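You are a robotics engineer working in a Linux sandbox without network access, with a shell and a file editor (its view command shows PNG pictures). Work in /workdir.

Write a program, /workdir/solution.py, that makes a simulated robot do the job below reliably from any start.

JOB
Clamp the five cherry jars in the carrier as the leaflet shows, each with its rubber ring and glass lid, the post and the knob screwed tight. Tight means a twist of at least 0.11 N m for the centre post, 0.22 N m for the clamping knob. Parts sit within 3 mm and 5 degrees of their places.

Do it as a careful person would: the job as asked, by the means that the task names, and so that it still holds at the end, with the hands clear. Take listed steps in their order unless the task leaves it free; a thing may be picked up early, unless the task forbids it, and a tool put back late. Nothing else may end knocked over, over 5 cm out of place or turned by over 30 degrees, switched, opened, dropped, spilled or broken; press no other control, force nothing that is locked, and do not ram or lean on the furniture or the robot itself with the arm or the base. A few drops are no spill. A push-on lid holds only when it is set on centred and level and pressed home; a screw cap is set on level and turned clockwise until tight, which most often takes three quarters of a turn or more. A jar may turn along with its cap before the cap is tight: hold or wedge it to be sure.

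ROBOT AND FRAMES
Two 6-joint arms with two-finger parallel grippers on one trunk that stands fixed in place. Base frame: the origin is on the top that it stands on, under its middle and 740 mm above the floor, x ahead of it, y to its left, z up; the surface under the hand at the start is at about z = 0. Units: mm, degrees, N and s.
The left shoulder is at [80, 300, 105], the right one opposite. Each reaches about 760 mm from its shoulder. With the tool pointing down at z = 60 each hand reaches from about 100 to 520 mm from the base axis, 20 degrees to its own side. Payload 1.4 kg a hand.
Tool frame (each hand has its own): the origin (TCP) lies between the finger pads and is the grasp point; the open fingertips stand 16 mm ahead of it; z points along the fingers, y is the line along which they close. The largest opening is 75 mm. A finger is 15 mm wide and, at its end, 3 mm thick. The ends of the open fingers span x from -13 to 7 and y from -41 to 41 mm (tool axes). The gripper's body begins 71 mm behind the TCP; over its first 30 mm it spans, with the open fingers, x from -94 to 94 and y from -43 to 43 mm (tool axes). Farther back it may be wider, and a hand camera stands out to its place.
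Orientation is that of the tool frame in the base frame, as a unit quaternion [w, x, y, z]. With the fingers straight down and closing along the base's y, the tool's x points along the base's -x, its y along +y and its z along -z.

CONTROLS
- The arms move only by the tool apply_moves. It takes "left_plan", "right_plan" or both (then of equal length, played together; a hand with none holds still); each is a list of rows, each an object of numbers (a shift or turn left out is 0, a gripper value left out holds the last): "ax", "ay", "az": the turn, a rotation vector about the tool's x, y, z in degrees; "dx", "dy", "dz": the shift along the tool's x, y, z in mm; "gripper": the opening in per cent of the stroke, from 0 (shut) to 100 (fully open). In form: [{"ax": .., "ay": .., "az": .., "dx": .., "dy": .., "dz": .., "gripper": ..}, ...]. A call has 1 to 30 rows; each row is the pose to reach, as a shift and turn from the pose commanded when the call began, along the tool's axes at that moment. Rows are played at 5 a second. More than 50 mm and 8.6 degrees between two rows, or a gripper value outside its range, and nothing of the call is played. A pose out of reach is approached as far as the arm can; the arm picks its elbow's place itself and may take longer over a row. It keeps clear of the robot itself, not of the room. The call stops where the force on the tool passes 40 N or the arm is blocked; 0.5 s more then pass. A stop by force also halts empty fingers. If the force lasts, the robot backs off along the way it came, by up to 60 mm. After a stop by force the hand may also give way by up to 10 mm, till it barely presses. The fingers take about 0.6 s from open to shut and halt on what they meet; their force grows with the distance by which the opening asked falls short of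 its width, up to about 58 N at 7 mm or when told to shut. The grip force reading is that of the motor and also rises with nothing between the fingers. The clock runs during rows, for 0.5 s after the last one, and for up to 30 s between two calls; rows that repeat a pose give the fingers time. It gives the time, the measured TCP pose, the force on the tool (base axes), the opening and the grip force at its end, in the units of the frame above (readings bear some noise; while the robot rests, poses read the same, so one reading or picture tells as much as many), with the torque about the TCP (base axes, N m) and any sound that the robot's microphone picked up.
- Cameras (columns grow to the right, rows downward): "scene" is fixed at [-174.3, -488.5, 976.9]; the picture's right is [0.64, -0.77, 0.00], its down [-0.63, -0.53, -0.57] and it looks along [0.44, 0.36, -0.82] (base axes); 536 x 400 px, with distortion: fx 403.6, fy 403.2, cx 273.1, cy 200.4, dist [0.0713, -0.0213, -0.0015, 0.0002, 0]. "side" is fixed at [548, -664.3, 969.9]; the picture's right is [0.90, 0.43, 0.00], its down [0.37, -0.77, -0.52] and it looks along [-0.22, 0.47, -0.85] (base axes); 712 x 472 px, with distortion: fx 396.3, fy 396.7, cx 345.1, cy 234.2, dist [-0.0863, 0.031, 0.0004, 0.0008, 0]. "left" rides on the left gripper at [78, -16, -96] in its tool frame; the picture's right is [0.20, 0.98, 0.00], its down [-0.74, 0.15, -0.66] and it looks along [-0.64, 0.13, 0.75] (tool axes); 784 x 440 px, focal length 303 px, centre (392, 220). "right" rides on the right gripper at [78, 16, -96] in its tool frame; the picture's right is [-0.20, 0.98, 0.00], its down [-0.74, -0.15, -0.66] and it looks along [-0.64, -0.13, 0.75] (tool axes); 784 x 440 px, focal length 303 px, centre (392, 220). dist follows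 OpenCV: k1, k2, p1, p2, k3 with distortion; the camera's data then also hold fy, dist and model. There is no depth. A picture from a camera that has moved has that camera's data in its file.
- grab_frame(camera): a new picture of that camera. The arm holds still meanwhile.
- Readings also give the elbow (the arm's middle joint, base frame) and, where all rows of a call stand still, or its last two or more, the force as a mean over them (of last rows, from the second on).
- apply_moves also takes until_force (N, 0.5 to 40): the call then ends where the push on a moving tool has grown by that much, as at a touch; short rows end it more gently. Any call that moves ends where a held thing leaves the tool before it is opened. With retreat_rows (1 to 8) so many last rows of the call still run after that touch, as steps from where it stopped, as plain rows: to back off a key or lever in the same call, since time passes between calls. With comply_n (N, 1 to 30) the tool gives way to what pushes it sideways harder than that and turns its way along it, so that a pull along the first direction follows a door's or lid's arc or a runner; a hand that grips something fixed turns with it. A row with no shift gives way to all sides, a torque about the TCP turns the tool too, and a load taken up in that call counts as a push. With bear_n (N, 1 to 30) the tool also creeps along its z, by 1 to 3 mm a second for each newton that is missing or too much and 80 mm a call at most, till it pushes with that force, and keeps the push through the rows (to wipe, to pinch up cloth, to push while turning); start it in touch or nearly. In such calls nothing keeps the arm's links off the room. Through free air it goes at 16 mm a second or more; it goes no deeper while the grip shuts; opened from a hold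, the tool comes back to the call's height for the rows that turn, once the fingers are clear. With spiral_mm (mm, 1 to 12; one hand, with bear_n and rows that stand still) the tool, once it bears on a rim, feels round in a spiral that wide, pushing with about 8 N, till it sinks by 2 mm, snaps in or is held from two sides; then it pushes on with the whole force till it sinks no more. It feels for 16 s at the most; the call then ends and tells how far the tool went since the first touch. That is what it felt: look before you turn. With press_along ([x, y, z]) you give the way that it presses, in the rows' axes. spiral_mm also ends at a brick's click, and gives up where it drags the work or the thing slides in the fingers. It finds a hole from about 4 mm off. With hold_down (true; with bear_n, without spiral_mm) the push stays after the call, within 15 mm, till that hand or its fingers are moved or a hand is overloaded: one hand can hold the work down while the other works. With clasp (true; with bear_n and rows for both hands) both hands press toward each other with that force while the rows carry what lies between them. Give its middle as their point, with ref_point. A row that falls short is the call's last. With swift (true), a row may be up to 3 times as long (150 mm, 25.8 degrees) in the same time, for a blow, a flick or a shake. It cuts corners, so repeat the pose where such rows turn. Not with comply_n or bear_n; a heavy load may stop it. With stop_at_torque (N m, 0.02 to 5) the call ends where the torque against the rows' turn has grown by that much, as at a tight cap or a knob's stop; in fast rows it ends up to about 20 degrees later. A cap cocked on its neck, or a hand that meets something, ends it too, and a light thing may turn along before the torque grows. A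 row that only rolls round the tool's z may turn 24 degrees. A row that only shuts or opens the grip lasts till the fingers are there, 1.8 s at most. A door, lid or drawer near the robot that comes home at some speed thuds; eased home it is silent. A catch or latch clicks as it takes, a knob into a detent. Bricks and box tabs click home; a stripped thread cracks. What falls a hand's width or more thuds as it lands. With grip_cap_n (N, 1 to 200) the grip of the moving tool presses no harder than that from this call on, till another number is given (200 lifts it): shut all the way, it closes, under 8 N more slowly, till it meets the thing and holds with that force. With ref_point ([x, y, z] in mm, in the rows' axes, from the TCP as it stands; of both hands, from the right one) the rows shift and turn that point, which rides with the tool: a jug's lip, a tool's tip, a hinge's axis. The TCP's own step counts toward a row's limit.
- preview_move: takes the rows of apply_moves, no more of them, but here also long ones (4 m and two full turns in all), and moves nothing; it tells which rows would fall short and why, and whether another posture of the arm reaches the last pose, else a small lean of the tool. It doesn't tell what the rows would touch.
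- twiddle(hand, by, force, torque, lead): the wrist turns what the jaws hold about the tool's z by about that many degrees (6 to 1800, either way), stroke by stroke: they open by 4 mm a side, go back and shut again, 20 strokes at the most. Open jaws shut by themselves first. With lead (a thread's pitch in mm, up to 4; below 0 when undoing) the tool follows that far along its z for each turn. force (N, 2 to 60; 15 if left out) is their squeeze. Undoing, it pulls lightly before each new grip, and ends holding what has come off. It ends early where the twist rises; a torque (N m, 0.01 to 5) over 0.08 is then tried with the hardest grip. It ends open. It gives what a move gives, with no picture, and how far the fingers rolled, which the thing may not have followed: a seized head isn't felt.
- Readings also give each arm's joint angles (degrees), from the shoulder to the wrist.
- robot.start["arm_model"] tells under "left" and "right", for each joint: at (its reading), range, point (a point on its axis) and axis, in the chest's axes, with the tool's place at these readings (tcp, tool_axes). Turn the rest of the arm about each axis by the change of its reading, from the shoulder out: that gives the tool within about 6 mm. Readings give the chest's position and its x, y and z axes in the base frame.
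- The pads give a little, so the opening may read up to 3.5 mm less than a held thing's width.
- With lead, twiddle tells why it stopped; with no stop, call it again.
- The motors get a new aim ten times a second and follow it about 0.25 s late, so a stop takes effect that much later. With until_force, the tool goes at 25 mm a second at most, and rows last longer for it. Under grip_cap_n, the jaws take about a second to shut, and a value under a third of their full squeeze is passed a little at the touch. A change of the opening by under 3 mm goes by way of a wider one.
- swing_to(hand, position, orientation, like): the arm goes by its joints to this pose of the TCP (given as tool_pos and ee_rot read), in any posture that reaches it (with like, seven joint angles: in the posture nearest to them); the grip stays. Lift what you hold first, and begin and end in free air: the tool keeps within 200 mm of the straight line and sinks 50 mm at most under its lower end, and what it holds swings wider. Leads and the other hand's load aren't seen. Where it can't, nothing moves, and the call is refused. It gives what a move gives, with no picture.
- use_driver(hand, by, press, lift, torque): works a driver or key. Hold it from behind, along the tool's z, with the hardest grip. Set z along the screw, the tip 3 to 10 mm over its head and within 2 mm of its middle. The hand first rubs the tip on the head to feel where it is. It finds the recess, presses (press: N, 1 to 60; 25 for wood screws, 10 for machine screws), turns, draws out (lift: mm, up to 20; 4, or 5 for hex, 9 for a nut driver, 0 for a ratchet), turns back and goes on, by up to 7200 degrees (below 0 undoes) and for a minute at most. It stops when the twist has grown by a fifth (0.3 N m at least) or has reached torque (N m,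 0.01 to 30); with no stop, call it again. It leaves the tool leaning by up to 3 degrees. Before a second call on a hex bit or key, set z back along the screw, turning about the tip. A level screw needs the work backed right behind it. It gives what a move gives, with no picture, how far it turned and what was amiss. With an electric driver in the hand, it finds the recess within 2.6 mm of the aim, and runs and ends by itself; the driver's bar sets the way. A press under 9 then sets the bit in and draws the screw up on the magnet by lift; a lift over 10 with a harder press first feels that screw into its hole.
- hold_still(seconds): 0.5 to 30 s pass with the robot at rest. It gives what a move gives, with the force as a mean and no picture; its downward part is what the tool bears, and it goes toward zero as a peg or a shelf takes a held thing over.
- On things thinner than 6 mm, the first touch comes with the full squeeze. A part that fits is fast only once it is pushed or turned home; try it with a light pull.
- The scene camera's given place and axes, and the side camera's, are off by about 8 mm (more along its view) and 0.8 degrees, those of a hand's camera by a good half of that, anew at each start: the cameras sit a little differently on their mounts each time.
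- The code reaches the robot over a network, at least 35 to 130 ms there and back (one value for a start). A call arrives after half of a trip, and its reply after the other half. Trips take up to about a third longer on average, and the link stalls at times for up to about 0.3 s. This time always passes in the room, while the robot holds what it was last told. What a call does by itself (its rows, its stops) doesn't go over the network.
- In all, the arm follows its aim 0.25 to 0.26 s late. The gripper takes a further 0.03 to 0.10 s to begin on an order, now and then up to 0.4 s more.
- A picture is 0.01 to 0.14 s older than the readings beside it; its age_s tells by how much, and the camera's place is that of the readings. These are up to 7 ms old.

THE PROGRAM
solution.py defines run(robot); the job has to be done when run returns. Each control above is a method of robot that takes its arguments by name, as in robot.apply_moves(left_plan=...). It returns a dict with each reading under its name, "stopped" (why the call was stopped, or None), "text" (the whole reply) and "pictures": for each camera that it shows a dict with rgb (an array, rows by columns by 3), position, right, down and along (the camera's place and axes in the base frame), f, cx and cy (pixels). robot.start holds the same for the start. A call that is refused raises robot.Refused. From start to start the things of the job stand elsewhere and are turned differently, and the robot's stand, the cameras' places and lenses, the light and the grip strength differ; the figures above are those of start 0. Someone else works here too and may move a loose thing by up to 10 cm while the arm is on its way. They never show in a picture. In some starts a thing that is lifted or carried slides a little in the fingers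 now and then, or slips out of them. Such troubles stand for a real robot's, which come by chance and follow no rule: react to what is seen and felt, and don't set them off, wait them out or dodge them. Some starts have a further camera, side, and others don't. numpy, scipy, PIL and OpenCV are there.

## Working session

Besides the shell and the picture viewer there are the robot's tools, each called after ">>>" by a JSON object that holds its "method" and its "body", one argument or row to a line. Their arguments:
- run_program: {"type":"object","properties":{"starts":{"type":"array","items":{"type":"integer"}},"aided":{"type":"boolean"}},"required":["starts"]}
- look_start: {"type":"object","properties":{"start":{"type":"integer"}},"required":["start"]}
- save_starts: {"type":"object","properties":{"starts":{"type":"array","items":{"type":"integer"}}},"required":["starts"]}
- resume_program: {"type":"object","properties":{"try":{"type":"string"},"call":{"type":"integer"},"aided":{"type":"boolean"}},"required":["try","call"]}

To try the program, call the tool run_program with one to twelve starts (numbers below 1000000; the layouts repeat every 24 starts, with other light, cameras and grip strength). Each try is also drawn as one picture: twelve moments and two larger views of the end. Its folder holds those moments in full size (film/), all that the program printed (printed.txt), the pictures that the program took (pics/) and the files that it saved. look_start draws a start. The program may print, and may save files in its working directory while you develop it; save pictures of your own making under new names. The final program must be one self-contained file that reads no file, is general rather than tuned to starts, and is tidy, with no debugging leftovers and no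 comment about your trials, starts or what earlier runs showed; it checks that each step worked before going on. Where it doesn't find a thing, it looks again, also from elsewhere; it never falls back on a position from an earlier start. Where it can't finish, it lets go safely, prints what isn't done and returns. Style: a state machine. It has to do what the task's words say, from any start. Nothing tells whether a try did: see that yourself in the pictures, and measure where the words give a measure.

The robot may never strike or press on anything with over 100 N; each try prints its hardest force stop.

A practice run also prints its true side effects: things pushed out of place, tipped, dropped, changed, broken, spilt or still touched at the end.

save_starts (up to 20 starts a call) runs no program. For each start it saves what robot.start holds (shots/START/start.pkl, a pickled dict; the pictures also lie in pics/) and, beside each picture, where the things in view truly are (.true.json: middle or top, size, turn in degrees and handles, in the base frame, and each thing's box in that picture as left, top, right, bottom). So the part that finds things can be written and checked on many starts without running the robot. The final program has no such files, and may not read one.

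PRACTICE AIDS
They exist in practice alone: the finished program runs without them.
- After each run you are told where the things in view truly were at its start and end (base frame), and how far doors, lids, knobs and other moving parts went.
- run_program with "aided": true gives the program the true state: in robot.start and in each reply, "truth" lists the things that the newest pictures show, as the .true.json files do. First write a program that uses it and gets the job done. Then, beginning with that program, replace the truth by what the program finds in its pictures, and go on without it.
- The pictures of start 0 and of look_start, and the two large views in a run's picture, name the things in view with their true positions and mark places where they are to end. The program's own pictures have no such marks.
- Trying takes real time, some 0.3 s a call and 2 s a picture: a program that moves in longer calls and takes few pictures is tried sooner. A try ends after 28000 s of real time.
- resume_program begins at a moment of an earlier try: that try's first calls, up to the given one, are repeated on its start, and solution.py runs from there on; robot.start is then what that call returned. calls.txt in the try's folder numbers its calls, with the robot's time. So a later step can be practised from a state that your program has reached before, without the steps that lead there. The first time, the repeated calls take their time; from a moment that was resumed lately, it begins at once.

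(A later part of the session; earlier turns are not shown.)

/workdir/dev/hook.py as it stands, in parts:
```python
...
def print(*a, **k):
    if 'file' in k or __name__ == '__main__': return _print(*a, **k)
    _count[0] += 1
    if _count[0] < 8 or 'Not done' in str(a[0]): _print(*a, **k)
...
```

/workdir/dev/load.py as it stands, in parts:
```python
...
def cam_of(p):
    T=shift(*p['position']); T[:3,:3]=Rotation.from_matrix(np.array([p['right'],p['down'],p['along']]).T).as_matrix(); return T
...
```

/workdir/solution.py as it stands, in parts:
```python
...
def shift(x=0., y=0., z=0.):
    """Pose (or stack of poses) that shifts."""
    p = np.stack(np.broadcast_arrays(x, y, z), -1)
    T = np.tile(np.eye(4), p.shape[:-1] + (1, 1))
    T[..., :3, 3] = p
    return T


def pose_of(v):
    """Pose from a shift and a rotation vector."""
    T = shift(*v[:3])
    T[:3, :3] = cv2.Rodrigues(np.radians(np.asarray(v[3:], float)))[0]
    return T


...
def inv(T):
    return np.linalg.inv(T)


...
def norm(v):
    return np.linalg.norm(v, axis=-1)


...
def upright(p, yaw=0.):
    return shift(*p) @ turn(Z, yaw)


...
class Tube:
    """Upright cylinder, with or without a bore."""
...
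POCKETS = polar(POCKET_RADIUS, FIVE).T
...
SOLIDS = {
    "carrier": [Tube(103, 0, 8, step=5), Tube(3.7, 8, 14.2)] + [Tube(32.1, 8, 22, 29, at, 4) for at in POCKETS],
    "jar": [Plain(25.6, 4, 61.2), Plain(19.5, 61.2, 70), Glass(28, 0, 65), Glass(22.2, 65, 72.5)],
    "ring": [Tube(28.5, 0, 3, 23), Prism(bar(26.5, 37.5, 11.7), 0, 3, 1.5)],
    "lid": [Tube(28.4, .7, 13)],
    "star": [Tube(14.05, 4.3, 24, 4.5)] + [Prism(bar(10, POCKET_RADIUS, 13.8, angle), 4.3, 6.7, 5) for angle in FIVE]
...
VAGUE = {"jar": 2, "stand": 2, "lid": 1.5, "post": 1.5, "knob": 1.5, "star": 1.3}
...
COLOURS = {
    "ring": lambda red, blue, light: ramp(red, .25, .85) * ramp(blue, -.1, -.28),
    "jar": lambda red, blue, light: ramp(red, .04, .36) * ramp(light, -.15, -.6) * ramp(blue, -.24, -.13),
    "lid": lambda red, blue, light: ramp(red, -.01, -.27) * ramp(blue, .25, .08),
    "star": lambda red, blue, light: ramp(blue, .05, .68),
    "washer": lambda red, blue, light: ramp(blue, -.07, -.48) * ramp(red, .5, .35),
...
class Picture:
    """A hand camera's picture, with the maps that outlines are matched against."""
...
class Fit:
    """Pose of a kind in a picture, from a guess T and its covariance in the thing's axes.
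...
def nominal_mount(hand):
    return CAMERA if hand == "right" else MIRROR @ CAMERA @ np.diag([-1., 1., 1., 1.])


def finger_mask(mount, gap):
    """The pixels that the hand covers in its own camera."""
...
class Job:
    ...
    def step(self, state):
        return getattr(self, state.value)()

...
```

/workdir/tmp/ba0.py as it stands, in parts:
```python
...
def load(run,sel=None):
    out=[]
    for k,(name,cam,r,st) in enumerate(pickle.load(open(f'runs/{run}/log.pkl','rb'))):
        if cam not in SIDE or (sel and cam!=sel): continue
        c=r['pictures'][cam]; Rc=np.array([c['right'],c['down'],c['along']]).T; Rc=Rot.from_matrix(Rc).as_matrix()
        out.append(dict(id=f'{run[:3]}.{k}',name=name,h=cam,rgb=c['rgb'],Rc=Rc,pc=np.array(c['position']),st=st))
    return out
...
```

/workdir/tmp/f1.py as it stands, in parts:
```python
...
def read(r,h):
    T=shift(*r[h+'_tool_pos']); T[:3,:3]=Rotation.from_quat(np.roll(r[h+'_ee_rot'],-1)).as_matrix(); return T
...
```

```bash
cd /workdir && timeout 500 python tmp/endfit.py 036 '{"324":[207,-68,-100],"325":[250,-277,-97],"326":[276,-304,178],"327":[325,-50,-90],"328":[325,51,-90],"329":[325,50,-90],"330":[174,-127,-95],"331":[325,150,-90],"332":[258,135,-171],"333":[297,53,-91],"334":[233,29,80],"335":[321,-42,-89]}'; grep -H . runs/03[56]_*/printed.txt | sed -E 's/runs.03._start//; s/.printed.txt//; s/stopped in row [0-9]+ .(left|right) hand.: //' | cut -c1-75; cmp solution.py runs/036_start335/solution.py && cmp solution.py runs/035_start312/solution.py && echo same
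```

```text
324 star-vs-lids [-0.6  0.6  1.9 -0.5] (0.74,0.76) knob dz -1.1 (0.83) | star-vs-lids [ 1.8 -1.   4.9 -0.3] (0.73,0.79) knob dz -1.4 (0.72)
325 star-vs-lids [-0.7  0.2  4.  -1. ] (0.75,0.76) knob dz -0.4 (0.80) | star-vs-lids [-0.1  0.2  0.7 -0.1] (0.71,0.78) knob dz -0.3 (0.84)
326 star-vs-lids [-0.1  0.2  1.8  0.3] (0.71,0.82) knob dz -1.1 (0.86) | star-vs-lids [-0.2  0.2  1.8  0.5] (0.74,0.88) knob dz -1.1 (0.81)
327 star-vs-lids [-1.5  0.8  3.   0. ] (0.73,0.85) knob dz -0.8 (0.70) | star-vs-lids [-0.5  1.2  1.5 -0.2] (0.71,0.79) knob dz -0.8 (0.66)
328 star-vs-lids [-3.1  2.9  3.7 -0.2] (0.73,0.78) knob dz 0.1 (0.80) | star-vs-lids [-0.4  1.5  0.9 -1.4] (0.71,0.68) knob dz -0.9 (0.69)
329 star-vs-lids [-0.8  2.   1.6 -0.5] (0.63,0.82) knob dz 0.4 (0.76) | star-vs-lids [1.1 1.8 0.2 0.3] (0.63,0.80) knob dz -0.8 (0.73)
330 star-vs-lids [-1.2 -0.3  1.8 -0. ] (0.71,0.84) knob dz -1.0 (0.89) | star-vs-lids [-0.3  1.1  1.  -0.4] (0.72,0.85) knob dz -1.7 (0.75)
331 star-vs-lids [0.6 1.9 2.5 1.4] (0.68,0.68) knob dz -0.8 (0.82) | star-vs-lids [1.4 0.  0.7 0.3] (0.69,0.78) knob dz -1.7 (0.82)
332 star-vs-lids [-1.4 -0.2  4.3 -0.4] (0.69,0.80) knob dz -0.3 (0.78) | star-vs-lids [0.3 0.3 4.1 0.1] (0.73,0.79) knob dz -1.9 (0.83)
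333 star-vs-lids [0.4 0.8 2.  0.5] (0.68,0.74) knob dz -0.2 (0.73) | star-vs-lids [ 0.9  1.1  0.5 -0.1] (0.62,0.72) knob dz -1.1 (0.73)
334 star-vs-lids [-1.5  0.6  0.9  0.9] (0.68,0.64) knob dz -1.6 (0.82) | star-vs-lids [-2.5  0.3  0.8  0.5] (0.73,0.79) knob dz -1.6 (0.86)
335 star-vs-lids [-0.7 -0.4  2.2  0.9] (0.71,0.82) knob dz -0.7 (0.69) | star-vs-lids [-0.5  0.3  2.   0.8] (0.72,0.80) knob dz -0.7 (0.71)
312:Trouble in the step 'carry': there is no clear way
312:Trouble in the step 'carry': there is no clear way
312:Trouble in the step 'grasp': the fingers missed the ring
313:Trouble in the step 'seat': the post does not go on
313:Trouble in the step 'seat': the post does not go on
313:Trouble in the step 'grasp': the held thing left the tool; the commande
314:Trouble in the step 'grasp': the lid is not where it was
315:Trouble in the step 'grasp': the lid is not where it was
321:Trouble in the step 'grasp': the fingers missed the ring
325:Trouble in the step 'seat': the post does not go on
326:Trouble in the step 'carry': the held thing left the tool; the commande
327:Trouble in the step 'grasp': the hand does not get to the ring
327:Trouble in the step 'grasp': the fingers missed the ring
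327:Trouble in the step 'grasp': the hand does not get to the ring
331:Trouble in the step 'carry': there is no clear way
331:Trouble in the step 'carry': there is no clear way
331:Trouble in the step 'carry': the held thing left the tool; the commande
331:Trouble in the step 'carry': the held thing left the tool; the commande
332:Trouble in the step 'grasp': the lid is not where it was
334:Trouble in the step 'grasp': the hand does not get to the washer
335:Trouble in the step 'carry': the held thing left the tool; the commande
335:Trouble in the step 'carry': the held thing left the tool; the commande
same
```

View /workdir/tmp/a.png

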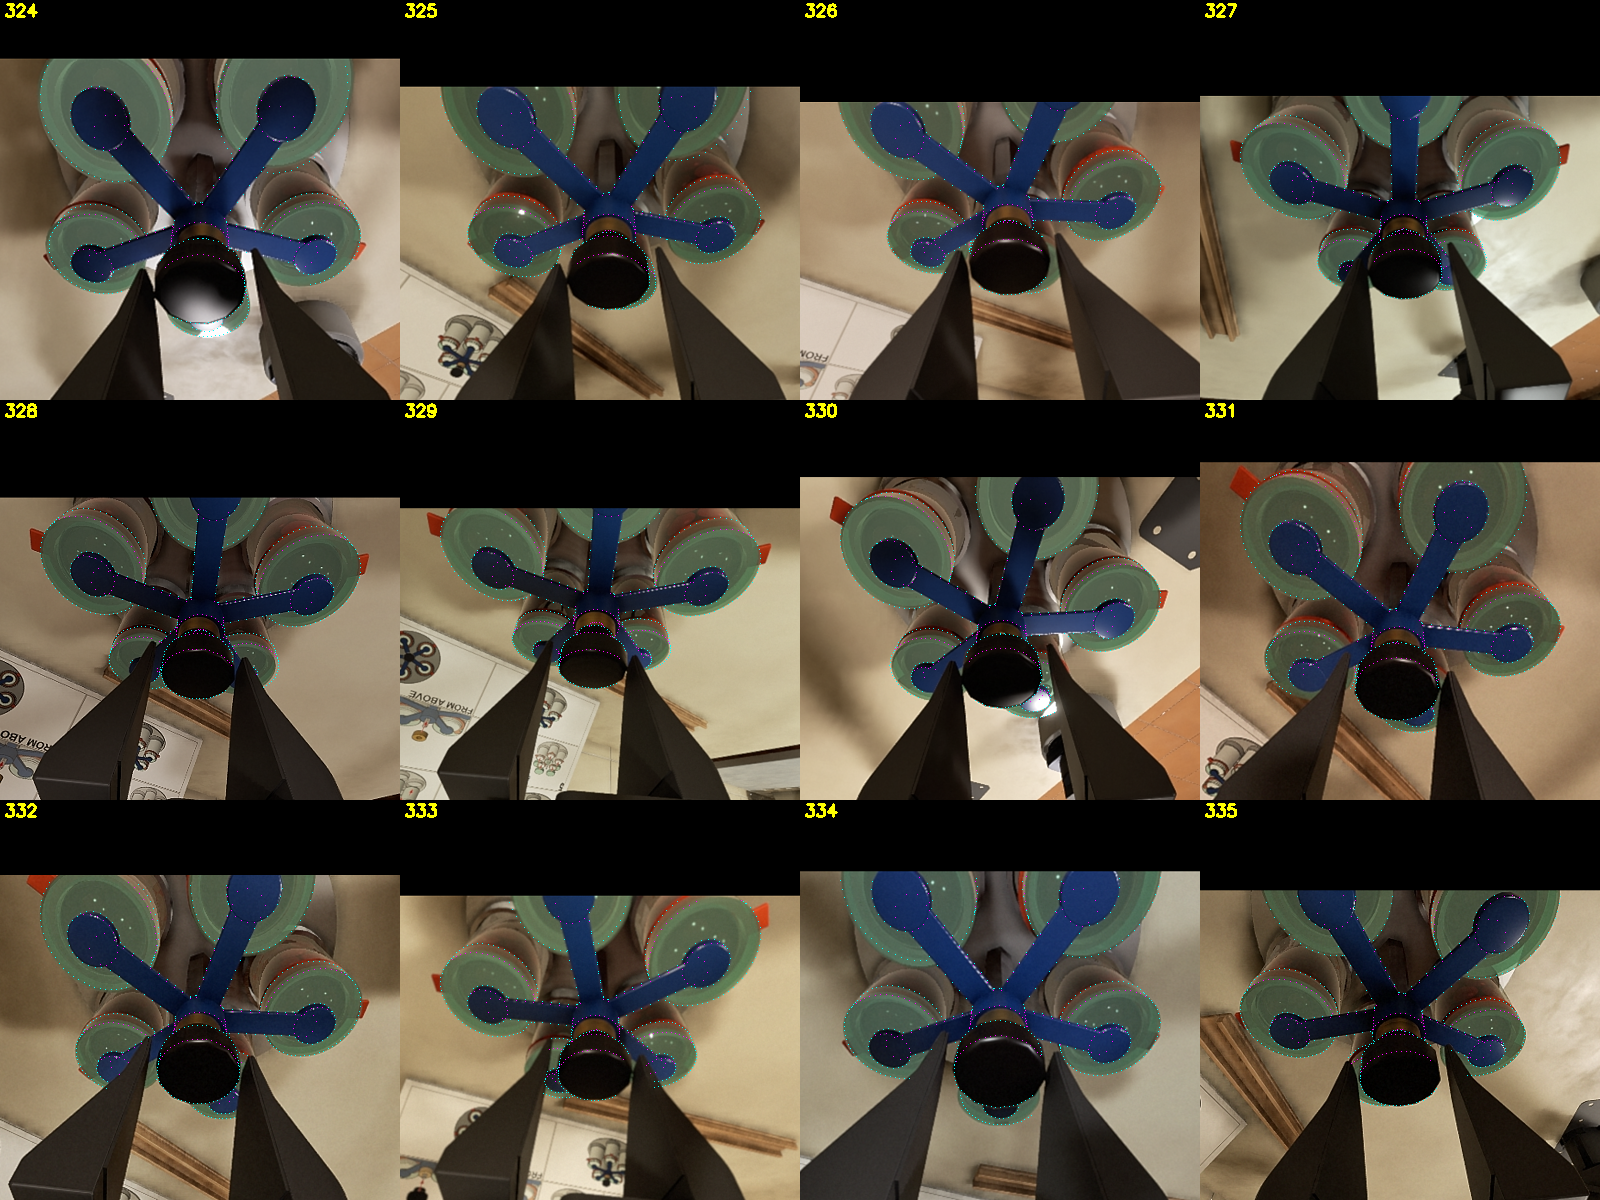

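```bash
cd /workdir && cat > tmp/endfit2.py <<'E'
exec(open('dev/load.py').read())
batch=sys.argv[1]; CAR=json.loads(sys.argv[2])
SOLIDS['lids']=[Tube(28.4,76.2,88.5,0,at,3) for at in POCKETS]; COLOURS['lids']=COLOURS['lid']; VAGUE['lids']=1.5
for r in sorted(glob.glob(f'runs/{batch}_start*')):
    s=r.split('start')[1]; x,y,yaw=CAR[s]; C=upright([x,y,0],yaw+90)
    ps=sorted((p for p in glob.glob(r+'/pics/*.png') if 'left' in p or 'right' in p),key=lambda p:int(p.split('/')[-1].split('_')[0]))
    out=[]
    for p in ps[-8:]:
        rgb=cv2.imread(p)[...,::-1].copy(); cam=cam_of(json.load(open(p[:-4]+'.json'))); hand='left' if 'left' in p else 'right'
        pic=Picture(rgb); pic.hidden=finger_mask(nominal_mount(hand),44)
        T=inv(cam)@C@shift(z=88.6)
        f=max([Fit(pic,'star',T,np.diag(np.square([10,10,6,4,4,5])),[('knob',T@shift(z=34))],seed) for seed in range(8)],key=lambda f:f.score); S=T@pose_of(f.step)
        f=Fit(pic,'star',S,np.eye(6),[('knob',S@shift(z=34))]); S=S@pose_of(f.step)
        g=max([Fit(pic,'lids',S@shift(z=-88.6),np.diag(np.square([2,2,2,.3,.3,6])),[('star',S),('knob',S@shift(z=34))],seed) for seed in range(5)],key=lambda f:f.score)
        if f.good and g.good: out.append(-g.step[[0,1,2,5]])
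    m=np.median(out,0); print(s,len(out),'sideways %.1f  underside z %.1f (lid tops at 90)  turn %.1f'%(norm(m[:2]),88.6+m[2],m[3]),flush=True)
E
(timeout 550 python tmp/endfit2.py 035 '{"312":[302,-48,-80],"313":[245,156,-175],"314":[255,-142,3],"315":[200,-99,96],"316":[325,0,-90],"317":[321,-56,-90],"318":[256,272,2],"319":[306,21,-85],"320":[325,150,-90],"321":[325,50,-90],"322":[325,-150,-90],"323":[267,32,-88]}' > tmp/o1.txt 2>&1 &
timeout 550 python tmp/endfit2.py 036 '{"324":[207,-68,-100],"325":[250,-277,-97],"326":[276,-304,178],"327":[325,-50,-90],"328":[325,51,-90],"329":[325,50,-90],"330":[174,-127,-95],"331":[325,150,-90],"332":[258,135,-171],"333":[297,53,-91],"334":[233,29,80],"335":[321,-42,-89]}' > tmp/o2.txt 2>&1; wait); cat tmp/o1.txt tmp/o2.txt; md5sum solution.py tmp/final_v2.py; tail -4 solution.py
```

```text
312 3 sideways 1.0  underside z 91.7 (lid tops at 90)  turn 0.1
313 8 sideways 1.1  underside z 90.9 (lid tops at 90)  turn -0.2
314 8 sideways 3.4  underside z 92.1 (lid tops at 90)  turn -0.2
315 8 sideways 1.0  underside z 91.0 (lid tops at 90)  turn -0.5
316 8 sideways 0.7  underside z 88.2 (lid tops at 90)  turn 0.6
317 8 sideways 1.7  underside z 91.4 (lid tops at 90)  turn 0.0
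318 8 sideways 1.8  underside z 91.7 (lid tops at 90)  turn 0.4
319 6 sideways 1.7  underside z 93.0 (lid tops at 90)  turn -0.3
320 8 sideways 2.5  underside z 92.2 (lid tops at 90)  turn 0.6
321 8 sideways 1.8  underside z 91.6 (lid tops at 90)  turn 0.5
322 8 sideways 1.4  underside z 91.6 (lid tops at 90)  turn 0.6
323 8 sideways 1.2  underside z 90.7 (lid tops at 90)  turn -0.3
324 8 sideways 0.8  underside z 91.8 (lid tops at 90)  turn -0.2
325 8 sideways 0.4  underside z 90.2 (lid tops at 90)  turn -0.0
326 8 sideways 1.3  underside z 90.9 (lid tops at 90)  turn 0.2
327 8 sideways 1.1  underside z 90.2 (lid tops at 90)  turn 0.1
328 8 sideways 2.8  underside z 91.7 (lid tops at 90)  turn -0.8
329 8 sideways 0.5  underside z 88.5 (lid tops at 90)  turn 0.2
330 8 sideways 0.9  underside z 90.3 (lid tops at 90)  turn -0.2
331 8 sideways 1.7  underside z 91.5 (lid tops at 90)  turn 1.5
332 8 sideways 2.8  underside z 93.3 (lid tops at 90)  turn -0.2
333 8 sideways 1.2  underside z 90.2 (lid tops at 90)  turn -0.1
334 8 sideways 1.4  underside z 91.0 (lid tops at 90)  turn 0.9
335 8 sideways 1.9  underside z 92.0 (lid tops at 90)  turn 0.5
1ba8f6fef57268fa20609988fd5d4784  solution.py
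1ba8f6fef57268fa20609988fd5d4784  tmp/final_v2.py


def run(robot):
    Job(robot).run()
```

```bash
cd /workdir && md5sum solution.py tmp/final_v2.py && python3 -c "import ast;ast.parse(open('solution.py').read());print('parses')" && grep -n "^def run" solution.py && grep -nE "open\(|truth|pickle|np\.load|imread|imwrite" solution.py | head
```

```text
1ba8f6fef57268fa20609988fd5d4784  solution.py
1ba8f6fef57268fa20609988fd5d4784  tmp/final_v2.py
parses
2421:def run(robot):
```

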